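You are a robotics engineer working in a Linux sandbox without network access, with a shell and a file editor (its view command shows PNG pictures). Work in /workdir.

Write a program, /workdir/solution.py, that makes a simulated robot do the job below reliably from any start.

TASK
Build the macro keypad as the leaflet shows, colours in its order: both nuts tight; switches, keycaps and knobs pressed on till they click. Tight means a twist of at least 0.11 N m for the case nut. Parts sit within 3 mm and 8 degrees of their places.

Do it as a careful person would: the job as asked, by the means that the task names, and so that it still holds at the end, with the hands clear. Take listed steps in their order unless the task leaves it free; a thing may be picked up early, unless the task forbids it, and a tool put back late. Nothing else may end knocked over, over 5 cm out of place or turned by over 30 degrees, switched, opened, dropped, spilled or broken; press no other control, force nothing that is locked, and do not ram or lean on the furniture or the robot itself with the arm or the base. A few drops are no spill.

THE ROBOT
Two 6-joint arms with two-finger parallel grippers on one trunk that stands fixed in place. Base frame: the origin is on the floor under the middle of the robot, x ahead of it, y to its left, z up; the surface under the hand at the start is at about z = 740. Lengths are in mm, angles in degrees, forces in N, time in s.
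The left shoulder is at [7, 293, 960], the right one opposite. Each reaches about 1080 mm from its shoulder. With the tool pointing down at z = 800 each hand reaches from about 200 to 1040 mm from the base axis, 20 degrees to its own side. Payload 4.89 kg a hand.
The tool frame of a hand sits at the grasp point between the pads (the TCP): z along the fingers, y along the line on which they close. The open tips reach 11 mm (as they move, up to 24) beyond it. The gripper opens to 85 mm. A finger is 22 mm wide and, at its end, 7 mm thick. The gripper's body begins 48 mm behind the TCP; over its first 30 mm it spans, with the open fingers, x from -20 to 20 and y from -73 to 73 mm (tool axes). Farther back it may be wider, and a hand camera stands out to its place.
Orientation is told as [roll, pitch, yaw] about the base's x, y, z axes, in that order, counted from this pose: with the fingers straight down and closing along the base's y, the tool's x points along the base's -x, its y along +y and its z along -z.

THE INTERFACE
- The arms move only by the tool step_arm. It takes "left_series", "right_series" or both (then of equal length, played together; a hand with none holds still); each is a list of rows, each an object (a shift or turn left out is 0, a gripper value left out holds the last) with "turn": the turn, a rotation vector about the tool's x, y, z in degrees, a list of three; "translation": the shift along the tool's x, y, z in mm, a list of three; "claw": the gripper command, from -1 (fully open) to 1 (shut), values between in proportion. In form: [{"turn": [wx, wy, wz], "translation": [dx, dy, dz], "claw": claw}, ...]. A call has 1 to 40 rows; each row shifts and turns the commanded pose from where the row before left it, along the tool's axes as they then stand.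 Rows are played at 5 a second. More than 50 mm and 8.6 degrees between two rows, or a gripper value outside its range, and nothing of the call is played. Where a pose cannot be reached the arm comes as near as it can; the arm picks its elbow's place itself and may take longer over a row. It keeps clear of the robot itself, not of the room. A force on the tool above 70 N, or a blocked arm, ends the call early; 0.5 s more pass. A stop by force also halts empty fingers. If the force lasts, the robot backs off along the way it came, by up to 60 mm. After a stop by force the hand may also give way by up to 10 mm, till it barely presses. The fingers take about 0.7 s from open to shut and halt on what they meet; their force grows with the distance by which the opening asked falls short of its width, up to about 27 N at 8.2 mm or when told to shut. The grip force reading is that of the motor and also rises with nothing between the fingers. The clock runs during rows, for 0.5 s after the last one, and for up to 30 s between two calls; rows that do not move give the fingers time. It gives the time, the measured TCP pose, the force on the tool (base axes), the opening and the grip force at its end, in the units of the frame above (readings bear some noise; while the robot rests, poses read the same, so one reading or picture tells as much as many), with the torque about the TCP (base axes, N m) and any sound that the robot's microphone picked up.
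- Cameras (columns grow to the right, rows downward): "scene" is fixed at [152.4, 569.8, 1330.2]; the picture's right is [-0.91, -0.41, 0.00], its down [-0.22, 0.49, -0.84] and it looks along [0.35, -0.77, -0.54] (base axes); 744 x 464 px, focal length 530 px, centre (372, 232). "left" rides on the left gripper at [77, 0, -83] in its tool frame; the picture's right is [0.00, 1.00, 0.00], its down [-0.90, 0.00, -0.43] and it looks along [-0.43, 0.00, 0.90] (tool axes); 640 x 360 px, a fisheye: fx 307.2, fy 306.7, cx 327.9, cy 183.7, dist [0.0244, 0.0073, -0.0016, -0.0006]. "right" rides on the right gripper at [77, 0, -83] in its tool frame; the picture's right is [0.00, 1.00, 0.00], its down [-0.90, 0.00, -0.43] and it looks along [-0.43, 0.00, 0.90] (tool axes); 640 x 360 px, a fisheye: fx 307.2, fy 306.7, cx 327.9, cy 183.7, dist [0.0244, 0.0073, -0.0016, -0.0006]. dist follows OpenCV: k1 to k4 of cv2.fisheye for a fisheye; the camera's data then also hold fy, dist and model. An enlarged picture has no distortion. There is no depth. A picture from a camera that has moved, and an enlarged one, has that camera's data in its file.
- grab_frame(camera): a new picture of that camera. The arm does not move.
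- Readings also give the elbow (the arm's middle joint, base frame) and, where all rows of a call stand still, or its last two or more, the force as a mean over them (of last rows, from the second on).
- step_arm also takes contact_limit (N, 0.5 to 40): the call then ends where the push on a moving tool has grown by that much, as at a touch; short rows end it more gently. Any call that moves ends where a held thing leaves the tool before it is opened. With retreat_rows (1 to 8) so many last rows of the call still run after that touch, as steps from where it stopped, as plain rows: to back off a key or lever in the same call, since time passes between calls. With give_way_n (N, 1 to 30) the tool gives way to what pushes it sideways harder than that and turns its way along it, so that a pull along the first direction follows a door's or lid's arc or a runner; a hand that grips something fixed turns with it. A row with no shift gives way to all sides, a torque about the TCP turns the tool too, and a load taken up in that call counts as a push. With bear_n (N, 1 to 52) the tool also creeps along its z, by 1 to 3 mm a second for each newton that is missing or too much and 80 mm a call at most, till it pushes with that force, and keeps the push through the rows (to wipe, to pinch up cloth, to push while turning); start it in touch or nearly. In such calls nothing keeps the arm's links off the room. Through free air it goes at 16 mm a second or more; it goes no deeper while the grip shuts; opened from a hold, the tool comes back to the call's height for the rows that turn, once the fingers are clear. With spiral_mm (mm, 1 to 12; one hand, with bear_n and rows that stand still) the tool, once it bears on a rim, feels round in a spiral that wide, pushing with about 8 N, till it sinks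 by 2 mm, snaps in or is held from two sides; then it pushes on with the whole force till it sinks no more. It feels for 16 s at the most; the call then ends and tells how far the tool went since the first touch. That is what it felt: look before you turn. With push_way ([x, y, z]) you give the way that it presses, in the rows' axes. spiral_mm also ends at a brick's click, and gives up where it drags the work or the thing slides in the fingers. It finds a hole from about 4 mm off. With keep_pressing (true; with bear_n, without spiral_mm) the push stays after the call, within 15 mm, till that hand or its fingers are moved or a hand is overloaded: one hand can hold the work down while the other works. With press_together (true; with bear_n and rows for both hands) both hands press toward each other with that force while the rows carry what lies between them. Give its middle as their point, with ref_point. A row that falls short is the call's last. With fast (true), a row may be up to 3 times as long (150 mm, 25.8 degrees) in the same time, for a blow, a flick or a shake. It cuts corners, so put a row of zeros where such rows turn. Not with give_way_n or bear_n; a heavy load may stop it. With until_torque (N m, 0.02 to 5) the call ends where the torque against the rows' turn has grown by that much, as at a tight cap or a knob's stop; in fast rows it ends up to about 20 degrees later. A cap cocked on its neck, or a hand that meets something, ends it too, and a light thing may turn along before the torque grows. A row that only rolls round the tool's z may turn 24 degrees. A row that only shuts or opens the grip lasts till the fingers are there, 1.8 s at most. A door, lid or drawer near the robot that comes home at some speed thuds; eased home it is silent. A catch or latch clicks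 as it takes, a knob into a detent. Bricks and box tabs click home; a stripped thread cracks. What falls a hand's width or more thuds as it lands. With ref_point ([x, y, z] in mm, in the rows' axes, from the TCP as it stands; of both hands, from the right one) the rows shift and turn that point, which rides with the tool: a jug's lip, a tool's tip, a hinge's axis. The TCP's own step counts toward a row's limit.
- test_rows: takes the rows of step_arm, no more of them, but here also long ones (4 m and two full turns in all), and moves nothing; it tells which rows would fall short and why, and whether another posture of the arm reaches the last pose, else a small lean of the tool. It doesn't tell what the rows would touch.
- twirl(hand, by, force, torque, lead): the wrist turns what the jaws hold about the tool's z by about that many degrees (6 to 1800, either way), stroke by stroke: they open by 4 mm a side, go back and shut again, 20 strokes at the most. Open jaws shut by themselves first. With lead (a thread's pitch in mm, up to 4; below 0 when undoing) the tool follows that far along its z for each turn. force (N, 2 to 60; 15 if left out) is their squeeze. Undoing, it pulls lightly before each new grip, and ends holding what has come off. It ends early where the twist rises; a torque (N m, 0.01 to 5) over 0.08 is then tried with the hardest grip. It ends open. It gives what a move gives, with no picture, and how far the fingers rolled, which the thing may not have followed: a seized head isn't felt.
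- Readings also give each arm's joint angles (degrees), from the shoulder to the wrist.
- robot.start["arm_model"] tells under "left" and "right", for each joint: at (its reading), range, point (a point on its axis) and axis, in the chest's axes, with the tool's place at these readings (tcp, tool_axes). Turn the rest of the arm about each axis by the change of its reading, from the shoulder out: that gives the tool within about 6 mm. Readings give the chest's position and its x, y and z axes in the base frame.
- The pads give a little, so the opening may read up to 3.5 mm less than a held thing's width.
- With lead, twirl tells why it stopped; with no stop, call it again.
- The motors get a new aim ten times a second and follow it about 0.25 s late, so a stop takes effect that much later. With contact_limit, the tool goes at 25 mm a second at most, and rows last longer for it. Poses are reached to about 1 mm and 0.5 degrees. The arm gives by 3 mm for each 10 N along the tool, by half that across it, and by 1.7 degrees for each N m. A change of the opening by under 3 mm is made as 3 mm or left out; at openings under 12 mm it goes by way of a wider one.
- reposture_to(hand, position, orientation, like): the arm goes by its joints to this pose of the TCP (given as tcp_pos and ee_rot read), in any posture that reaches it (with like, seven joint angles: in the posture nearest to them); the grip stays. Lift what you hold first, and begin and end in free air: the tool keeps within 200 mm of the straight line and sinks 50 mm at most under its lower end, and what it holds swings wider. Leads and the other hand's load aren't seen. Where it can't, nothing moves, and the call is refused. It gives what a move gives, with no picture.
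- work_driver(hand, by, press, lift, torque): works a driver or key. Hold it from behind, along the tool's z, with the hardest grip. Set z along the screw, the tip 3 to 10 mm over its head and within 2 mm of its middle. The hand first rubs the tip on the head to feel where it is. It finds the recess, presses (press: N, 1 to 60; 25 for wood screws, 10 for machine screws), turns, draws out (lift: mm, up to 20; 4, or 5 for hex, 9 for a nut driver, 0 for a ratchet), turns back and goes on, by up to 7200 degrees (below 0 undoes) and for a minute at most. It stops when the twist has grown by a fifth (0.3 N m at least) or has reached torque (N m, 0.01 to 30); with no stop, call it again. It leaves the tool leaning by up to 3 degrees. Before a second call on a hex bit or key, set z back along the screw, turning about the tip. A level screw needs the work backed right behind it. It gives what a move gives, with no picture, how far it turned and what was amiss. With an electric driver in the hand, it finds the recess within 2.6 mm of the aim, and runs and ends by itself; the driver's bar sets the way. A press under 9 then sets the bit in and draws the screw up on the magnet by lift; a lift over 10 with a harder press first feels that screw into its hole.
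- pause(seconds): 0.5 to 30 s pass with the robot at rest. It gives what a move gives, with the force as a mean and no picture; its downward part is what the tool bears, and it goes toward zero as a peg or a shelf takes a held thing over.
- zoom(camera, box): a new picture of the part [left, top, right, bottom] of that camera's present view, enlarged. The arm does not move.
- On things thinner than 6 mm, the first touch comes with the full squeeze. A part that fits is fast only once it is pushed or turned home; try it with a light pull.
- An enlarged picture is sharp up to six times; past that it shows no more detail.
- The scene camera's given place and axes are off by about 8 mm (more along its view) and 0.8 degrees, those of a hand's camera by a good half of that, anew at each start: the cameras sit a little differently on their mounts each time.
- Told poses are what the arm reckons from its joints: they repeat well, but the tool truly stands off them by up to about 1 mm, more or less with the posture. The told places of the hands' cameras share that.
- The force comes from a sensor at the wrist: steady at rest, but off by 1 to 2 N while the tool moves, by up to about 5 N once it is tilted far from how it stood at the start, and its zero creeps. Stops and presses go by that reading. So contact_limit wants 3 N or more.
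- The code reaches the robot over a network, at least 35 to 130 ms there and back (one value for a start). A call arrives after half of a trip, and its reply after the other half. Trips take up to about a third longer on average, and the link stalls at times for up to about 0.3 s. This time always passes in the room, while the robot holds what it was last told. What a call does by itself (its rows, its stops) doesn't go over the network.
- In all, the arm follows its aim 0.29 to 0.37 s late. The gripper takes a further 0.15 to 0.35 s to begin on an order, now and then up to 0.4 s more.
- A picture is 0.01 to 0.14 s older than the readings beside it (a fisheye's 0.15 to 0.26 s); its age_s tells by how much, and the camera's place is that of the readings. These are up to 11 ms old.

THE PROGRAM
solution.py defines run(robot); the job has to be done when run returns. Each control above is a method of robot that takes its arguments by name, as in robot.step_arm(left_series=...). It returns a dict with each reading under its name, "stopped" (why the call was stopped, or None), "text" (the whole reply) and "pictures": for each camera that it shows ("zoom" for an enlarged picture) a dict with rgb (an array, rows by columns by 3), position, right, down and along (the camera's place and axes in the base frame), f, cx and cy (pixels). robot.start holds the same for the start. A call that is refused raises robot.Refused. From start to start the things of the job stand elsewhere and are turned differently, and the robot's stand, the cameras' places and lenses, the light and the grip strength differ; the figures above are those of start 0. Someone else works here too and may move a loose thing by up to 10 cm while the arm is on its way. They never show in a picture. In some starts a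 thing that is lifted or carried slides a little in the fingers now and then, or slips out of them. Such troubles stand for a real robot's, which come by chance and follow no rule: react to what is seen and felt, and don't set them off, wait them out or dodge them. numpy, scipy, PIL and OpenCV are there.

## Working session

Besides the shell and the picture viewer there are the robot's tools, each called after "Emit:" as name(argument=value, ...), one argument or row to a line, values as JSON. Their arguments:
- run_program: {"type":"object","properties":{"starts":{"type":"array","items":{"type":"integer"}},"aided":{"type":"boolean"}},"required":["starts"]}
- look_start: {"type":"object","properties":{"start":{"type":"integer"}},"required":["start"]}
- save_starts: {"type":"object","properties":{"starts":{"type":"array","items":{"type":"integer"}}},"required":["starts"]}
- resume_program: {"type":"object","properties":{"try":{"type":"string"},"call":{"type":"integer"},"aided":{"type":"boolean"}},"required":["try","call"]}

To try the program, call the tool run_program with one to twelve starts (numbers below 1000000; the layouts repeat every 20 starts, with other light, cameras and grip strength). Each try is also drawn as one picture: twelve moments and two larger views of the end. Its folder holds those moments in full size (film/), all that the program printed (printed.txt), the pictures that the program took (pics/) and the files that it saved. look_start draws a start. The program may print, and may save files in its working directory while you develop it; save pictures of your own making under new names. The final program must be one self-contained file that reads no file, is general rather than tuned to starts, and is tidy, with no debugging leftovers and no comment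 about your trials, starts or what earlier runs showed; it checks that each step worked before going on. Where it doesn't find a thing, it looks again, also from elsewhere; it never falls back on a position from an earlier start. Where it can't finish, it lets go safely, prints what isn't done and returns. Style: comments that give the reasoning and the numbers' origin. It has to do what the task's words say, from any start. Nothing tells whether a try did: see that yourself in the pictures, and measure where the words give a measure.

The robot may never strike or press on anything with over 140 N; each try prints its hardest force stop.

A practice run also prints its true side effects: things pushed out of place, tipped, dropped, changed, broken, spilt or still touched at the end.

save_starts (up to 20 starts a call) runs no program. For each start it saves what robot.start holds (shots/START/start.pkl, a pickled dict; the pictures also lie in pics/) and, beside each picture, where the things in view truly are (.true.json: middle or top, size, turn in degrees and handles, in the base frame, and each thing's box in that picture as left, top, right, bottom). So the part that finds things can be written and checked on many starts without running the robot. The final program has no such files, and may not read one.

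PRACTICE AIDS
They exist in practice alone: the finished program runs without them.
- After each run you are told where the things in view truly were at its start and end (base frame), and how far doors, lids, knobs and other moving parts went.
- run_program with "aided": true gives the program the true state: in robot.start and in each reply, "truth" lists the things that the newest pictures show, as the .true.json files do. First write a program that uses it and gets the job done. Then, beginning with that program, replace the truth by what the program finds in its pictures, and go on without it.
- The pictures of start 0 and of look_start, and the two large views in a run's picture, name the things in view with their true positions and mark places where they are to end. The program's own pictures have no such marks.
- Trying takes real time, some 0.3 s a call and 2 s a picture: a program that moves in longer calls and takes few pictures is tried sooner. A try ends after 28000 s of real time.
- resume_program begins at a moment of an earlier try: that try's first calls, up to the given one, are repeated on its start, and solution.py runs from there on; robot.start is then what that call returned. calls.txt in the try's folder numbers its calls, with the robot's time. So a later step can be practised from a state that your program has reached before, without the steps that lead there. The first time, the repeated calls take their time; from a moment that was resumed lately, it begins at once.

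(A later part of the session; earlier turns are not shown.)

Emit:
run_program(
  starts=[83,45,94,75,77,79,76],
)

```text
start 83: the program ran to its end; ended at 1452 s after 619 calls; force stops 0; side effects: none; picture: runs/045_start83/film.png
truly, at the start (base frame, mm): brass weight middle [785.0, -10.0, 753.0], turned 176.0 degrees; battery pack middle [870.0, 227.0, 753.0], turned -111.0 degrees; circuit board middle [801.0, -47.0, 769.0], turned -90.0 degrees; switch plate middle [879.0, -47.0, 752.0], turned -90.0 degrees; case nut middle [874.0, -201.0, 756.0], turned -33.0 degrees; case nut middle [880.0, -363.0, 756.0], turned -99.0 degrees; keypad switch middle [711.0, 267.0, 757.0], turned 130.0 degrees; keypad switch middle [681.0, 117.0, 757.0], turned -10.0 degrees; keypad switch middle [715.0, 117.0, 757.0], turned 141.0 degrees; keypad switch middle [625.0, 244.0, 757.0], turned -26.0 degrees; keypad switch middle [585.0, 123.0, 749.0], turned 51.0 degrees; keypad switch middle [625.0, 175.0, 757.0], turned 151.0 degrees; red blank keycap middle [619.0, -109.0, 754.0], turned -23.0 degrees; orange blank keycap middle [466.0, -267.0, 746.0], turned -131.0 degrees; yellow blank keycap middle [651.0, -175.0, 754.0], turned 130.0 degrees; green blank keycap middle [625.0, -343.0, 754.0], turned -127.0 degrees
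truly, at the end (base frame, mm): brass weight middle [709.0, -2.0, 758.0], turned 90.0 degrees; battery pack middle [710.0, -92.0, 758.0], turned -90.0 degrees; circuit board middle [709.0, -47.0, 774.0], turned -90.0 degrees; switch plate middle [710.0, -46.0, 769.0], turned -90.0 degrees; case nut middle [717.0, -155.0, 781.0], turned -43.0 degrees; case nut middle [717.0, 61.0, 781.0], turned -99.0 degrees; keypad switch middle [710.0, -62.0, 774.0], turned -1.0 degrees; keypad switch middle [710.0, 15.0, 774.0], turned -90.0 degrees; keypad switch middle [710.0, 34.0, 774.0], turned 180.0 degrees; keypad switch middle [710.0, -24.0, 774.0], turned -90.0 degrees; keypad switch middle [710.0, -4.0, 774.0], turned -90.0 degrees; keypad switch middle [710.0, -43.0, 774.0], turned 90.0 degrees; red blank keycap middle [710.0, 34.0, 786.0], turned -90.0 degrees; orange blank keycap middle [710.0, 15.0, 786.0], turned 90.0 degrees; yellow blank keycap middle [710.0, -4.0, 786.0], turned 0.0 degrees; green blank keycap middle [710.0, -24.0, 786.0], turned 180.0 degrees
weight, attempt 1: the weight left the fingers
plate, attempt 1: the plate isn't where it was
built 20 sim 1452.2

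start 45: the program ran to its end; ended at 1467 s after 658 calls; force stops 0; side effects: none; picture: runs/045_start45/film.png
truly, at the start (base frame, mm): brass weight middle [764.0, 277.0, 753.0], turned -154.0 degrees; battery pack middle [760.0, 393.0, 750.0], turned 91.0 degrees; circuit board middle [735.0, 164.0, 768.0], turned -83.0 degrees; switch plate middle [780.0, 81.0, 752.0], turned -86.0 degrees; case nut middle [675.0, -131.0, 756.0], turned 152.0 degrees; case nut middle [724.0, -256.0, 756.0], turned 85.0 degrees; keypad switch middle [536.0, 379.0, 757.0], turned -7.0 degrees; keypad switch middle [621.0, 231.0, 757.0], turned 174.0 degrees; keypad switch middle [611.0, 332.0, 757.0], turned -120.0 degrees; keypad switch middle [491.0, 325.0, 749.0], turned 50.0 degrees; keypad switch middle [425.0, 171.0, 749.0], turned 29.0 degrees; keypad switch middle [499.0, 148.0, 748.0], turned -152.0 degrees; red blank keycap middle [596.0, -229.0, 754.0], turned 169.0 degrees; orange blank keycap middle [536.0, -211.0, 754.0], turned 4.0 degrees; yellow blank keycap middle [626.0, -147.0, 754.0], turned -103.0 degrees; green blank keycap middle [507.0, -261.0, 746.0], turned -85.0 degrees
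truly, at the end (base frame, mm): brass weight middle [609.0, 102.0, 758.0], turned -90.0 degrees; battery pack middle [609.0, 12.0, 758.0], turned -90.0 degrees; circuit board middle [609.0, 57.0, 774.0], turned -90.0 degrees; switch plate middle [609.0, 57.0, 769.0], turned -90.0 degrees; case nut middle [618.0, 165.0, 781.0], turned 140.0 degrees; case nut middle [617.0, -51.0, 781.0], turned 45.0 degrees; keypad switch middle [610.0, 137.0, 774.0], turned -90.0 degrees; keypad switch middle [609.0, 118.0, 774.0], turned 90.0 degrees; keypad switch middle [609.0, 79.0, 774.0], turned 90.0 degrees; keypad switch middle [609.0, 60.0, 774.0], turned -90.0 degrees; keypad switch middle [609.0, 99.0, 774.0], turned -90.0 degrees; keypad switch middle [609.0, 41.0, 774.0], turned 90.0 degrees; red blank keycap middle [610.0, 137.0, 786.0], turned -90.0 degrees; orange blank keycap middle [609.0, 118.0, 786.0], turned -91.0 degrees; yellow blank keycap middle [609.0, 99.0, 786.0], turned -180.0 degrees; green blank keycap middle [609.0, 79.0, 786.0], turned 180.0 degrees
green cap, attempt 1: the green cap doesn't go in
built 20 sim 1466.8

start 94: the program ran to its end; ended at 1458 s after 608 calls; force stops 0; side effects: none; picture: runs/045_start94/film.png
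truly, at the start (base frame, mm): brass weight middle [714.0, 84.0, 753.0], turned -140.0 degrees; battery pack middle [775.0, 228.0, 753.0], turned -48.0 degrees; circuit board middle [754.0, -102.0, 768.0], turned -71.0 degrees; switch plate middle [779.0, -97.0, 752.0], turned -90.0 degrees; case nut middle [711.0, -276.0, 756.0], turned 99.0 degrees; case nut middle [876.0, -357.0, 748.0], turned 10.0 degrees; keypad switch middle [421.0, 231.0, 749.0], turned 160.0 degrees; keypad switch middle [393.0, 113.0, 749.0], turned 131.0 degrees; keypad switch middle [601.0, 76.0, 757.0], turned -178.0 degrees; keypad switch middle [532.0, 113.0, 757.0], turned 50.0 degrees; keypad switch middle [505.0, 29.0, 748.0], turned 95.0 degrees; keypad switch middle [529.0, 195.0, 757.0], turned -127.0 degrees; red blank keycap middle [476.0, -287.0, 746.0], turned -20.0 degrees; orange blank keycap middle [504.0, -385.0, 746.0], turned -102.0 degrees; yellow blank keycap middle [379.0, -412.0, 746.0], turned -4.0 degrees; green blank keycap middle [533.0, -289.0, 754.0], turned 64.0 degrees
truly, at the end (base frame, mm): brass weight middle [608.0, -51.0, 758.0], turned -90.0 degrees; battery pack middle [608.0, -141.0, 758.0], turned -90.0 degrees; circuit board middle [608.0, -96.0, 774.0], turned -90.0 degrees; switch plate middle [608.0, -96.0, 769.0], turned -90.0 degrees; case nut middle [616.0, 12.0, 781.0], turned 115.0 degrees; case nut middle [616.0, -204.0, 781.0], turned -28.0 degrees; keypad switch middle [608.0, -54.0, 774.0], turned 90.0 degrees; keypad switch middle [608.0, -73.0, 774.0], turned 0.0 degrees; keypad switch middle [608.0, -16.0, 774.0], turned -90.0 degrees; keypad switch middle [608.0, -35.0, 774.0], turned -90.0 degrees; keypad switch middle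 [608.0, -112.0, 774.0], turned 0.0 degrees; keypad switch middle [608.0, -93.0, 774.0], turned -90.0 degrees; red blank keycap middle [608.0, -16.0, 786.0], turned 90.0 degrees; orange blank keycap middle [608.0, -35.0, 786.0], turned 0.0 degrees; yellow blank keycap middle [608.0, -54.0, 786.0], turned -90.0 degrees; green blank keycap middle [608.0, -73.0, 786.0], turned 0.0 degrees
plate, attempt 1: the plate left the fingers
switch, attempt 1: the switch left the fingers
built 20 sim 1457.6

start 75: the program ran to its end; ended at 1238 s after 541 calls; force stops 0; side effects: none; picture: runs/045_start75/film.png
truly, at the start (base frame, mm): brass weight middle [638.0, 208.0, 753.0], turned 92.0 degrees; battery pack middle [749.0, 288.0, 753.0], turned 40.0 degrees; circuit board middle [653.0, 99.0, 769.0], turned 90.0 degrees; switch plate middle [725.0, -27.0, 752.0], turned -103.0 degrees; case nut middle [635.0, -149.0, 756.0], turned 67.0 degrees; case nut middle [667.0, -233.0, 756.0], turned -97.0 degrees; keypad switch middle [458.0, 283.0, 749.0], turned -180.0 degrees; keypad switch middle [562.0, 156.0, 757.0], turned 66.0 degrees; keypad switch middle [429.0, 172.0, 749.0], turned 179.0 degrees; keypad switch middle [484.0, 249.0, 757.0], turned 73.0 degrees; keypad switch middle [527.0, 161.0, 757.0], turned -173.0 degrees; keypad switch middle [503.0, 116.0, 757.0], turned 57.0 degrees; red blank keycap middle [515.0, -276.0, 754.0], turned 78.0 degrees; orange blank keycap middle [408.0, -184.0, 746.0], turned -161.0 degrees; yellow blank keycap middle [459.0, -238.0, 750.0], turned 78.0 degrees; green blank keycap middle [499.0, -82.0, 754.0], turned 177.0 degrees
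truly, at the end (base frame, mm): brass weight middle [558.0, 48.0, 758.0], turned 90.0 degrees; battery pack middle [559.0, -42.0, 758.0], turned -90.0 degrees; circuit board middle [559.0, 3.0, 774.0], turned -90.0 degrees; switch plate middle [558.0, 3.0, 769.0], turned -90.0 degrees; case nut middle [567.0, 111.0, 781.0], turned 65.0 degrees; case nut middle [566.0, -105.0, 781.0], turned -135.0 degrees; keypad switch middle [559.0, 64.0, 774.0], turned 90.0 degrees; keypad switch middle [559.0, 6.0, 774.0], turned -90.0 degrees; keypad switch middle [559.0, 26.0, 774.0], turned 90.0 degrees; keypad switch middle [558.0, -13.0, 774.0], turned 0.0 degrees; keypad switch middle [559.0, 45.0, 774.0], turned 90.0 degrees; keypad switch middle [559.0, 83.0, 774.0], turned 180.0 degrees; red blank keycap middle [559.0, 83.0, 786.0], turned 180.0 degrees; orange blank keycap middle [559.0, 64.0, 786.0], turned 90.0 degrees; yellow blank keycap middle [559.0, 45.0, 786.0], turned 0.0 degrees; green blank keycap middle [559.0, 26.0, 786.0], turned 90.0 degrees
built 20 sim 1237.9

start 77: the program ran to its end; ended at 1466 s after 625 calls; force stops 0; side effects: none; picture: runs/045_start77/film.png
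truly, at the start (base frame, mm): brass weight middle [695.0, -30.0, 753.0], turned 83.0 degrees; battery pack middle [682.0, 153.0, 753.0], turned -70.0 degrees; circuit board middle [669.0, 27.0, 766.0], turned -74.0 degrees; switch plate middle [740.0, -200.0, 752.0], turned -87.0 degrees; case nut middle [747.0, -367.0, 756.0], turned -45.0 degrees; case nut middle [740.0, -476.0, 756.0], turned -11.0 degrees; keypad switch middle [430.0, 109.0, 749.0], turned -38.0 degrees; keypad switch middle [486.0, 8.0, 757.0], turned 2.0 degrees; keypad switch middle [458.0, 49.0, 749.0], turned -5.0 degrees; keypad switch middle [544.0, 79.0, 757.0], turned -53.0 degrees; keypad switch middle [457.0, -38.0, 749.0], turned -15.0 degrees; keypad switch middle [507.0, 132.0, 757.0], turned 0.0 degrees; red blank keycap middle [464.0, -354.0, 753.0], turned -50.0 degrees; orange blank keycap middle [456.0, -404.0, 746.0], turned 161.0 degrees; yellow blank keycap middle [457.0, -458.0, 750.0], turned -63.0 degrees; green blank keycap middle [509.0, -451.0, 754.0], turned 53.0 degrees
truly, at the end (base frame, mm): battery pack middle [560.0, -191.0, 758.0], turned -90.0 degrees; circuit board middle [559.0, -145.0, 774.0], turned -90.0 degrees; switch plate middle [560.0, -145.0, 769.0], turned -90.0 degrees; case nut middle [567.0, -254.0, 781.0], turned -57.0 degrees; case nut middle [568.0, -38.0, 781.0], turned 7.0 degrees; keypad switch middle [560.0, -141.0, 774.0], turned 179.0 degrees; keypad switch middle [560.0, -65.0, 774.0], turned 89.0 degrees; keypad switch middle [560.0, -122.0, 774.0], turned -90.0 degrees; keypad switch middle [560.0, -84.0, 774.0], turned 180.0 degrees; keypad switch middle [560.0, -103.0, 774.0], turned -90.0 degrees; keypad switch middle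 [559.0, -160.0, 774.0], turned -90.0 degrees; red blank keycap middle [560.0, -65.0, 786.0], turned 90.0 degrees; orange blank keycap middle [560.0, -84.0, 786.0], turned 90.0 degrees; yellow blank keycap middle [560.0, -103.0, 786.0], turned 180.0 degrees; green blank keycap middle [560.0, -122.0, 786.0], turned 0.0 degrees; blue blank keycap middle [560.0, -141.0, 786.0], turned -90.0 degrees
orange cap, attempt 1: the fingers touched something on their way to the orange cap
orange cap, attempt 2: the fingers touched something on their way to the orange cap
built 20 sim 1465.7

start 79: the program ran to its end; ended at 1312 s after 551 calls; force stops 0; side effects: none; picture: runs/045_start79/film.png
truly, at the start (base frame, mm): brass weight middle [644.0, 15.0, 753.0], turned 175.0 degrees; battery pack middle [675.0, 303.0, 753.0], turned -30.0 degrees; circuit board middle [651.0, 53.0, 769.0], turned -90.0 degrees; switch plate middle [729.0, 53.0, 752.0], turned -90.0 degrees; case nut middle [732.0, -149.0, 756.0], turned 131.0 degrees; case nut middle [831.0, -224.0, 748.0], turned -171.0 degrees; keypad switch middle [477.0, 284.0, 757.0], turned 106.0 degrees; keypad switch middle [470.0, 199.0, 757.0], turned 146.0 degrees; keypad switch middle [346.0, 164.0, 749.0], turned 8.0 degrees; keypad switch middle [575.0, 211.0, 757.0], turned 75.0 degrees; keypad switch middle [478.0, 353.0, 757.0], turned 163.0 degrees; keypad switch middle [516.0, 262.0, 757.0], turned -92.0 degrees; red blank keycap middle [479.0, -218.0, 754.0], turned -56.0 degrees; orange blank keycap middle [483.0, -61.0, 754.0], turned -100.0 degrees; yellow blank keycap middle [561.0, -255.0, 754.0], turned 144.0 degrees; green blank keycap middle [569.0, -152.0,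 754.0], turned 34.0 degrees
truly, at the end (base frame, mm): brass weight middle [559.0, 99.0, 758.0], turned -89.0 degrees; battery pack middle [559.0, 8.0, 758.0], turned -89.0 degrees; circuit board middle [559.0, 53.0, 774.0], turned -90.0 degrees; switch plate middle [559.0, 54.0, 769.0], turned -90.0 degrees; case nut middle [567.0, 162.0, 781.0], turned 127.0 degrees; case nut middle [567.0, -54.0, 781.0], turned 174.0 degrees; keypad switch middle [559.0, 77.0, 774.0], turned 0.0 degrees; keypad switch middle [559.0, 96.0, 774.0], turned 90.0 degrees; keypad switch middle [559.0, 39.0, 774.0], turned -90.0 degrees; keypad switch middle [559.0, 58.0, 774.0], turned -180.0 degrees; keypad switch middle [559.0, 134.0, 774.0], turned 91.0 degrees; keypad switch middle [559.0, 115.0, 774.0], turned -179.0 degrees; red blank keycap middle [559.0, 134.0, 786.0], turned 0.0 degrees; orange blank keycap middle [559.0, 115.0, 786.0], turned -180.0 degrees; yellow blank keycap middle [559.0, 96.0, 786.0], turned 90.0 degrees; green blank keycap middle [559.0, 77.0, 786.0], turned -90.0 degrees
yellow cap, attempt 1: the yellow cap isn't where it was
built 20 sim 1312.3

start 76: the program ran to its end; ended at 2035 s after 910 calls; force stops 0; side effects: none; picture: runs/045_start76/film.png
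truly, at the start (base frame, mm): brass weight middle [795.0, 21.0, 753.0], turned 179.0 degrees; circuit board middle [801.0, 65.0, 769.0], turned -90.0 degrees; switch plate middle [879.0, -147.0, 752.0], turned -90.0 degrees; case nut middle [929.0, -291.0, 749.0], turned -91.0 degrees; case nut middle [885.0, -412.0, 756.0], turned -114.0 degrees; keypad switch middle [630.0, 109.0, 757.0], turned 49.0 degrees; keypad switch middle [548.0, -64.0, 749.0], turned 141.0 degrees; keypad switch middle [516.0, -14.0, 749.0], turned 28.0 degrees; keypad switch middle [639.0, -54.0, 757.0], turned -52.0 degrees; keypad switch middle [478.0, 22.0, 749.0], turned -172.0 degrees; keypad switch middle [589.0, 187.0, 749.0], turned -166.0 degrees; red blank keycap middle [597.0, -363.0, 746.0], turned -115.0 degrees; orange blank keycap middle [737.0, -382.0, 754.0], turned -27.0 degrees; yellow blank keycap middle [590.0, -416.0, 746.0], turned 84.0 degrees; green blank keycap middle [660.0, -445.0, 754.0], turned 155.0 degrees; blue blank keycap middle [697.0, -356.0, 754.0], turned 128.0 degrees
truly, at the end (base frame, mm): brass weight middle [709.0, -103.0, 758.0], turned -90.0 degrees; circuit board middle [709.0, -148.0, 774.0], turned -90.0 degrees; switch plate middle [710.0, -148.0, 769.0], turned -90.0 degrees; case nut middle [717.0, -255.0, 781.0], turned 168.0 degrees; case nut middle [717.0, -39.0, 781.0], turned -121.0 degrees; keypad switch middle [710.0, -163.0, 774.0], turned 180.0 degrees; keypad switch middle [710.0, -106.0, 774.0], turned 0.0 degrees; keypad switch middle [710.0, -86.0, 774.0], turned -90.0 degrees; keypad switch middle [710.0, -67.0, 774.0], turned 0.0 degrees; keypad switch middle [710.0, -144.0, 774.0], turned 180.0 degrees; keypad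 switch middle [710.0, -125.0, 774.0], turned 90.0 degrees; red blank keycap middle [710.0, -67.0, 786.0], turned 0.0 degrees; orange blank keycap middle [710.0, -86.0, 786.0], turned -90.0 degrees; yellow blank keycap middle [710.0, -106.0, 786.0], turned 0.0 degrees; green blank keycap middle [710.0, -125.0, 786.0], turned 90.0 degrees; blue blank keycap middle [710.0, -144.0, 786.0], turned 90.0 degrees
weight, attempt 1: the weight isn't where it was
weight, attempt 2: the weight isn't where it was
weight, attempt 3: the weight isn't where it was
weight, attempt 4: the weight isn't where it was
weight, attempt 5: the weight isn't where it was
board, attempt 1: the board doesn't go in
switch, attempt 1: the switch left the fingers
switch, attempt 2: the fingers closed to 4 mm at the switch
built 20 sim 2035.4
```

```bash
cd /workdir && export OMP_NUM_THREADS=1 OPENBLAS_NUM_THREADS=1; for r in runs/045_*/; do echo $r $(grep -c "snap" $r/log.txt) snaps $(grep -c "rose to the torque" $r/log.txt) rose $(grep -cE "SHORT|FINISH|NUDGE" $r/log.txt); done; sed -n '1,/TAKE battery/p' runs/045_start76/log.txt | grep -E "swivel|fit weight|TROUBLE|pick |set down|fit board" | cut -c1-110 | head -40
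```

```text
runs/045_start45/ 14 snaps 2 rose 0
runs/045_start75/ 14 snaps 2 rose 0
runs/045_start76/ 14 snaps 2 rose 0
runs/045_start77/ 14 snaps 2 rose 0
runs/045_start79/ 14 snaps 2 rose 0
runs/045_start83/ 14 snaps 2 rose 0
runs/045_start94/ 14 snaps 2 rose 0
    34 c30 swivel 10 [ 0.09 -0.17  0.17] q0.59 [ 708.1 -146.6  748.2] y0.2 t0.0
    61 c46 swivel 10 [ 0.03 -0.27 -0.04] q0.51 [ 707.5 -146.8  748.2] y-179.9 t0.0
    84 c68    fit board [800.9  64.7 757.1] y0.5 t4.1 q0.46 d [-1.12 -0.09  3.93]
    84 c68    fit weight [ 633.8 -197.3  748.2] y-0.0 t0.0 q0.00 d [0. 0. 0.]
    84 c68    fit weight [ 693.4 -158.   753.4] y-0.0 t0.0 q0.29 d [-0.62 -0.05 -8.8 ]
   133 c75    fit weight [ 693.4 -158.   753.4] y-0.0 t0.0 q0.00 d [0. 0. 0.]
   133 c75 TROUBLE the weight isn't where it was
   158 c98    fit board [801.3  66.4 755.9] y0.4 t6.0 q0.40 d [-1.14 -0.09  2.68]
   158 c98    fit board [ 700.  -138.6  762.2] y-179.8 t0.0 q0.00 d [0. 0. 0.]
   158 c98    fit board [801.3  64.9 756. ] y0.4 t4.1 q0.41 d [ 0.35  0.15 -1.14]
   158 c98    fit weight [ 686.5 -472.5  757.2] y92.5 t113.7 q0.44 d [-12.52 -16.37   9.01]
   193 c102    fit weight [ 686.4 -463.4  753.2] y87.9 t66.3 q0.00 d [-0.03  9.16 -4.02]
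   193 c102 TROUBLE the weight isn't where it was
   218 c126    fit board [801.4  64.9 757.2] y0.3 t1.8 q0.50 d [-0.91 -1.17  4.01]
   218 c126    fit weight [634.3 150.9 748.2] y-2.4 t0.0 q0.00 d [0. 0. 0.]
   218 c126    fit weight [ 699.3 -243.7  753.4] y0.7 t0.0 q0.27 d [ 5.22  1.23 -8.8 ]
   218 c126    fit weight [ 688.  -464.5  754.7] y87.7 t75.4 q0.45 d [ 1.49  8.05 -2.54]
   258 c131    fit weight [ 688.  -464.5  754.7] y87.7 t75.4 q0.00 d [0. 0. 0.]
   258 c131 TROUBLE the weight isn't where it was
   285 c155    fit board [801.5  65.1 756.1] y0.4 t5.7 q0.43 d [-0.75 -1.48  2.88]
   285 c155    fit weight [862.3 167.3 750.1] y89.7 t49.6 q0.30 d [5.24 5.13 1.88]
   285 c155    fit weight [688.2 -49.5 758.6] y2.4 t94.5 q0.35 d [-4.06 -0.69 -3.63]
   285 c155    fit weight [ 670.6 -464.   754.6] y90.5 t74.3 q0.46 d [-17.4    0.46  -0.08]
   320 c159    fit weight [ 670.6 -464.   754.6] y90.5 t74.3 q0.00 d [0. 0. 0.]
   320 c159 TROUBLE the weight isn't where it was
   346 c183    fit board [801.3  64.9 757.5] y0.5 t1.1 q0.49 d [-1.23 -0.56  4.3 ]
   346 c183    fit weight [ 697.9 -470.4  765.3] y-92.0 t108.9 q0.44 d [-19.51 -12.2   17.13]
   386 c188    fit weight [ 697.9 -470.4  765.3] y-92.0 t108.9 q0.00 d [0. 0. 0.]
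   386 c188 TROUBLE the weight isn't where it was
   412 c212    fit board [801.   66.6 756.2] y0.4 t7.0 q0.43 d [-1.    0.02  3.  ]
   412 c212    fit weight [628.8 -27.  757.2] y0.2 t87.3 q0.21 d [ -4.42 -14.24   9.03]
   412 c212    fit weight [691.3 -49.7 763.6] y0.4 t0.0 q0.27 d [-0.78 -2.14  1.4 ]
   412 c212    fit weight [ 689.3 -462.7  754.4] y89.9 t66.2 q0.42 d [ -8.62   7.71 -10.91]
   446 c218    fit board [800.   65.2 756.9] y0.5 t0.1 q0.53 d [-0.95 -1.37  0.72]
   446 c218   pick board right [800.5  19.2 792.5] y0.5 t0.1 w 6 gap 4 risk 4.3
   461 c222   set down board [524.3 168.3 740.5] y0.0 t0.0 tool [524.1 122.3 775.7] y0.0 t0.0
   495 c250    fit board [526.7 167.6 740.2] y-0.1 t0.0 q0.54 d [  1.78   2.05 -13.  ]
   495 c250    fit weight [795.6  21.5 748.2] y88.4 t0.0 q0.62 d [-0.03 -0.05 -0.  ]
   530 c254    fit weight [795.2  22.1 748.2] y88.6 t0.0 q0.62 d [-0.39  0.65 -0.  ]
   530 c254   pick weight left [795.2  22.1 771.2] y-91.4 t0.0 w 56 gap 4 risk 3.4
```

```bash
cd /workdir; wc -l src/*.py; cat src/50_bench.py
```

```text
   191 src/10_geometry.py
   209 src/20_vision.py
   104 src/30_things.py
   292 src/35_finding.py
   314 src/40_hand.py
   211 src/50_bench.py
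   152 src/55_moving.py
   341 src/60_handling.py
   317 src/70_job.py
  2131 total
# ---------------------------------------------------------------------------------------------
# The bench: what is known to lie where, and how much room there is.
# ---------------------------------------------------------------------------------------------

# The points, 1 mm apart in the case's frame, at which pictures of the keypad are compared.
KEYPAD_FIELD = np.dstack([*np.mgrid[-29:30, -121:122], np.full((59, 243), PLATE_TOP + 8)])


class Bench:
    def __init__(self):
        self.keypad = Thing(CASE, Pose())  # the case with all that is in it, as one thing
        self.face = CASE  # what shows on top of it, which is what the next part has to meet
        self.built = []  # the parts that are in place, with their poses in the case's frame
        self.things = []  # the loose parts
        self.missing = []  # the names of the small parts that the survey didn't find
        self.phantoms = []  # things of a survey that a close look didn't find
        self.uncovered = False  # whether something that lay on other things was lifted since the survey
        self.mat = self.leaflet = None
        self.map = self.clutter = None  # an overhead picture, and the depth (mm) inside other things

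    def add_built(self, thing, seat):
        self.built.append(Thing(thing.kind, seat, thing.colour))
        self.keypad.kind = combined([Thing(CASE, Pose())] + self.built)
        on_top = [part for part in self.built if part.pose.p[2] >= PLATE_Z]
        self.face = combined([Thing(PINS, Pose())] + on_top) if on_top else self.keypad.kind

    # Reading the survey

    def read(self, views, middle):
        """Makes the list of things anew from survey pictures around a point; the last two are of the keypad."""
        def hide(shape, pose):
            for view in views + whole:
                view.blockers.append((shape, pose))

        former, self.things, self.uncovered, whole = self.things, [], False, []
        self.map = Overhead(views, middle, (360, 500), MAT_Z + 8, 1.0)
        if self.mat is None:  # mat and leaflet stand square to the bench, the leaflet behind the mat
            square = np.arange(-8, 9.0)
            self.mat = find_large(MAT, views, middle, TABLE_Z, (130, 200), square)[0]
            self.leaflet = find_large(LEAFLET, views, self.mat((144 + 45, 0, 0)), TABLE_Z, (35, 120), square)[0]
        hide(LEAFLET, self.leaflet.shifted(X * 12))  # its pictures look like parts; its foot may touch one
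        self.find_case(views, middle)
        rags = self.find_rags(views, middle)
        # Parts are found best with the keypad hidden, but one that has slipped may lie on it.
        whole, views = views, [view.behind(self.keypad.kind, self.keypad.pose) for view in views]
        for kind in (BOARD, PLATE, BATTERY, WEIGHT):
            if not any(part.kind is kind for part in self.built):
                found = self.find_part(kind, views, views, np.r_[middle[:2], MAT_Z + 5 * (kind is BOARD)], (320, 450))
                if found[1] < 0.42:
                    fallen = self.find_part(kind, whole[-2:], whole, self.keypad.pose.p + Z * 14, (70, 130))
                    stayed = [self.fit_part(kind, thing.pose, whole) for thing in former if thing.kind is kind]
                    found = max(found, fallen, *stayed, key=lambda pair: pair[1])
                if found[1] > 0.28 + 0.1 * self.doubts(found[0]):
                    self.things.append(found[0])
                    hide(kind, found[0].pose)
        top = Overhead(whole[-2:], self.keypad.pose.p, (70, 160), MAT_Z + PLATE_TOP + 8, 1.0)
        guesses = [self.guesses_at(whole, top, spot) for spot in small_spots(top) if self.over_keypad(spot)]
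        top = Overhead(views, middle, (360, 500), MAT_Z + 8, 1.0)
        self.share_out(guesses + [self.guesses_at(views, self.map, spot) for spot in small_spots(top)])
        self.find_clutter(top, rags)

    def find_case(self, views, middle):
        fits = [find_large(self.keypad.kind, views, middle, MAT_Z, (250, 350)),
                refine(self.keypad.kind, self.keypad.pose, views, FLAT, (3, 2, 1.5, 1))]
        pose, quality = max(fits, key=lambda fit: fit[1])
        if quality < 0.2:
            raise Trouble("the case can't be seen")
        # Its outline is the same both ways round. While it is empty its bright studs tell the way.
        ends = (pose, pose * Pose(R=turn(Z * 180)))
        if self.built:
            self.keypad.pose = min(ends, key=lambda end: abs(wrap(end.yaw - self.keypad.pose.yaw)))
        else:
            studs = Shape(STUD_RODS)
            self.keypad.pose = min(ends, key=lambda end: paint_of(CASE, pixels_of(studs, end, views)).mean())

    def find_rags(self, views, middle):
        """Coloured patches wider than any part. They are kept out of the search for parts."""
        top = Overhead(views, middle, (360, 500), MAT_Z + 8, 1.0)
        patches = np.uint8(coloured(top.rgb, 0.3) & top.clear)
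        cores = cv2.morphologyEx(patches, cv2.MORPH_OPEN, cv2.getStructuringElement(cv2.MORPH_ELLIPSE, (65, 65)))
        for outline in cv2.findContours(cores, cv2.RETR_EXTERNAL, cv2.CHAIN_APPROX_SIMPLE)[0]:
            rim = top.ground(cv2.approxPolyDP(cv2.convexHull(outline), 3, True)[:, 0], top.z)
            for view in views:
                view.blockers.append((Shape([[rim, rim - Z]]), Pose()))
        return cores > 0

    def find_part(self, kind, first_views, views, middle, reach):
        """A large part around a point, and the quality. Some of the views serve for the first guess."""
        if kind is PLATE:
            return self.fit_part(kind, find_holes(first_views, middle, reach), views)
        return self.fit_part(kind, find_large(kind, first_views, middle, middle[2], reach)[0], views)

    def fit_part(self, kind, rough, views):
        pose, quality = fit_large(kind, rough, views, self.supports(rough(kind.middle)))
        return Thing(kind, pose), quality

    def guesses_at(self, views, top, spot):
        """For each small part that may lie at a spot: its score and the thing."""
        views = sorted((view for view in views if view.shows(spot + circle(12, 0)).mean() > 0.6),
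                       key=lambda view: angle(view.camera.p - spot, Z))
        views = views[:1] + [view for view in views if np.linalg.norm(view.camera.p - views[0].camera.p) > 20][:1]
        guesses = {}
        for kind, bonus in likely_kinds(top, spot).items() if views else ():
            pose, score = fit_small(kind, views, spot, self.supports(spot))
            thing = Thing(kind, pose, cap_colour(pose, views) if kind is CAP else None)
            built = [Thing(part.kind, self.keypad.pose * part.pose) for part in self.built if part.kind is kind]
            if all(np.linalg.norm((part.middle - thing.middle)[:2]) > 8 for part in built):
                guesses[str(thing)] = (score + bonus - 0.25 * self.doubts(thing) - 0.2 * self.over_keypad(spot), thing)
        return guesses

    def doubts(self, thing):
        """How often a close look has failed to find such a thing at its place."""
        return sum(other.kind is thing.kind and np.linalg.norm(other.middle - thing.middle) < 10
                   for other in self.phantoms)

    def share_out(self, guesses):
        """Gives each small part that is still wanted one of the spots, for the best sum of scores."""
        wanted = ["nut", "knob"] * 2 + ["switch"] * 6 + [f"{colour} cap" for colour in CAP_HUES]
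        for thing in self.built:
            if thing.kind in SMALL:
                wanted.remove(str(thing))
        scores = np.array([[guess.get(name, (0, None))[0] for name in wanted] for guess in guesses])
        self.missing = list(wanted)
        for k, slot in zip(*linear_sum_assignment(-scores.reshape(len(guesses), len(wanted)))):
            if scores[k, slot] > 0.85:
                self.things.append(guesses[k][wanted[slot]][1])
                self.missing.remove(wanted[slot])

    def add_stray(self, name, before, after):
        """Takes the greatest change between two pictures of the keypad for a part that is missing."""
        colour, _, noun = name.rpartition(" ")
        kind = next(kind for kind in SMALL if kind.name == noun)
        change = np.linalg.norm(after / np.median(after / before) - before, axis=2)  # the exposure varies
        change = cv2.GaussianBlur(np.minimum(change, 3), (0, 0), 5, borderType=cv2.BORDER_CONSTANT)
        spots = self.keypad.pose(KEYPAD_FIELD)
        for thing in self.things + self.phantoms:
            change[np.linalg.norm((spots - thing.middle)[..., :2], axis=2) < 15] = 0
        spot = spots[np.unravel_index(change.argmax(), change.shape)]
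        if change.max() > 1:  # the cameras' grain and the hand's scatter make up to 0.6
            self.things.append(Thing(kind, Pose(spot - kind.middle), colour or None))

    def find_clutter(self, top, rags):
        """Whatever else is coloured or dark, such as rags and the board's rests."""
        value = self.map.rgb.max(2)
        usual = cv2.medianBlur(np.uint8(np.clip(value, 0, 255)), 61)
        odd = (coloured(self.map.rgb, 0.35) | (value < 0.5 * usual)) & top.clear
        for thing in self.things:
            odd &= ~self.map.cover(thing.kind, thing.pose, 3 if thing.kind in (WEIGHT, BATTERY) else 6)
        odd = cv2.morphologyEx(np.uint8(odd), cv2.MORPH_OPEN, np.ones((6, 6))) | rags
        odd = cv2.morphologyEx(odd, cv2.MORPH_CLOSE, np.ones((9, 9)))
        self.clutter = cv2.distanceTransform(odd, cv2.DIST_L2, 5) - cv2.distanceTransform(1 - odd, cv2.DIST_L2, 5)

    # Room

    def on_mat(self, points):
        """How far inside the mat's rim points are; negative outside."""
        return -(np.abs(self.mat.inverse()(points)[..., :2]) - MAT.points.max(0)[:2]).max(-1)

    def floors(self, point):
        """The heights on which something at this point may rest."""
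        inside = self.on_mat(point)
        return [z for z, possible in ((MAT_Z, inside > -5), (TABLE_Z, inside < 5)) if possible]

    def over_keypad(self, point):
        return bool((np.abs(self.keypad.pose.inverse()(point)[:2]) < CASE.points.max(0)[:2] + 2).all())

    def supports(self, point):
        """Like floors, but on the keypad its levels: holes, plate, switches, caps; or pockets, tray, rim."""
        if not self.over_keypad(point):
            return self.floors(point)
        if any(part.kind is PLATE for part in self.built):
            return [MAT_Z + z for z in (PLATE_Z + 1, PLATE_TOP, 32, 43.5)]
        return [MAT_Z + z for z in (POCKET_Z, BOARD_Z, PLATE_Z, RIM_Z)]

    def room(self, points, limit, without=None):
        """How near points come to anything rigid, up to a limit. The floor counts only if touched."""
        if points[:, 2].min() < TABLE_Z + 1:
            return -1.0
        limit = (-self.on_mat(points[points[:, 2] < MAT_Z + 1])).min(initial=limit)
        for thing in [self.keypad, Thing(LEAFLET, self.leaflet)] + self.things:
            if thing is not without:
                limit = thing.kind.distance(thing.pose, points, limit)
        return limit

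    def clutter_depth(self, points):
        """How far points reach into the clutter, taken as heaps as steep as a crumpled rag."""
        inside = sample(self.clutter, self.map.project(points)[:, None])[:, 0]
        heap = np.minimum(np.minimum(3 * (inside + 2), 11 + 0.8 * inside), 150)
        floor = np.where(self.on_mat(points) > 0, MAT_Z, TABLE_Z)
        return float(np.minimum(inside + 2, floor + heap - points[:, 2]).max())

    def lying_on(self, thing):
        """The loose things that cover some of this one."""
        above = np.vstack([thing.pose(thing.kind.cloud) + Z * lift for lift in (4, 8, 14)])
        return [other for other in self.things if other.middle[2] > thing.middle[2] + 3
                and other.kind.distance(other.pose, above, 2) < 1]

    def free_places(self, kind, R):
        """Poses with these axes in which a part lies flat and free, with the room that is left."""
        # No farther from the mat than the parts were laid out, so that the bench is there.
        for spot in self.mat(box(np.arange(-270, 130, 15), np.arange(-330, 331, 15), [0])):
            floor = self.floors(spot)[0]
            pose = kind.resting(R, spot, floor)
            outline = pose(kind.cloud)
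            inside = self.on_mat(outline)
            if (inside.min() > 6 or inside.max() < -10) and self.clutter_depth(outline * [1, 1, 0]) < -8:
                room = self.room(outline + 2 * Z, 25)
                if room > 7:
                    yield pose, room
```

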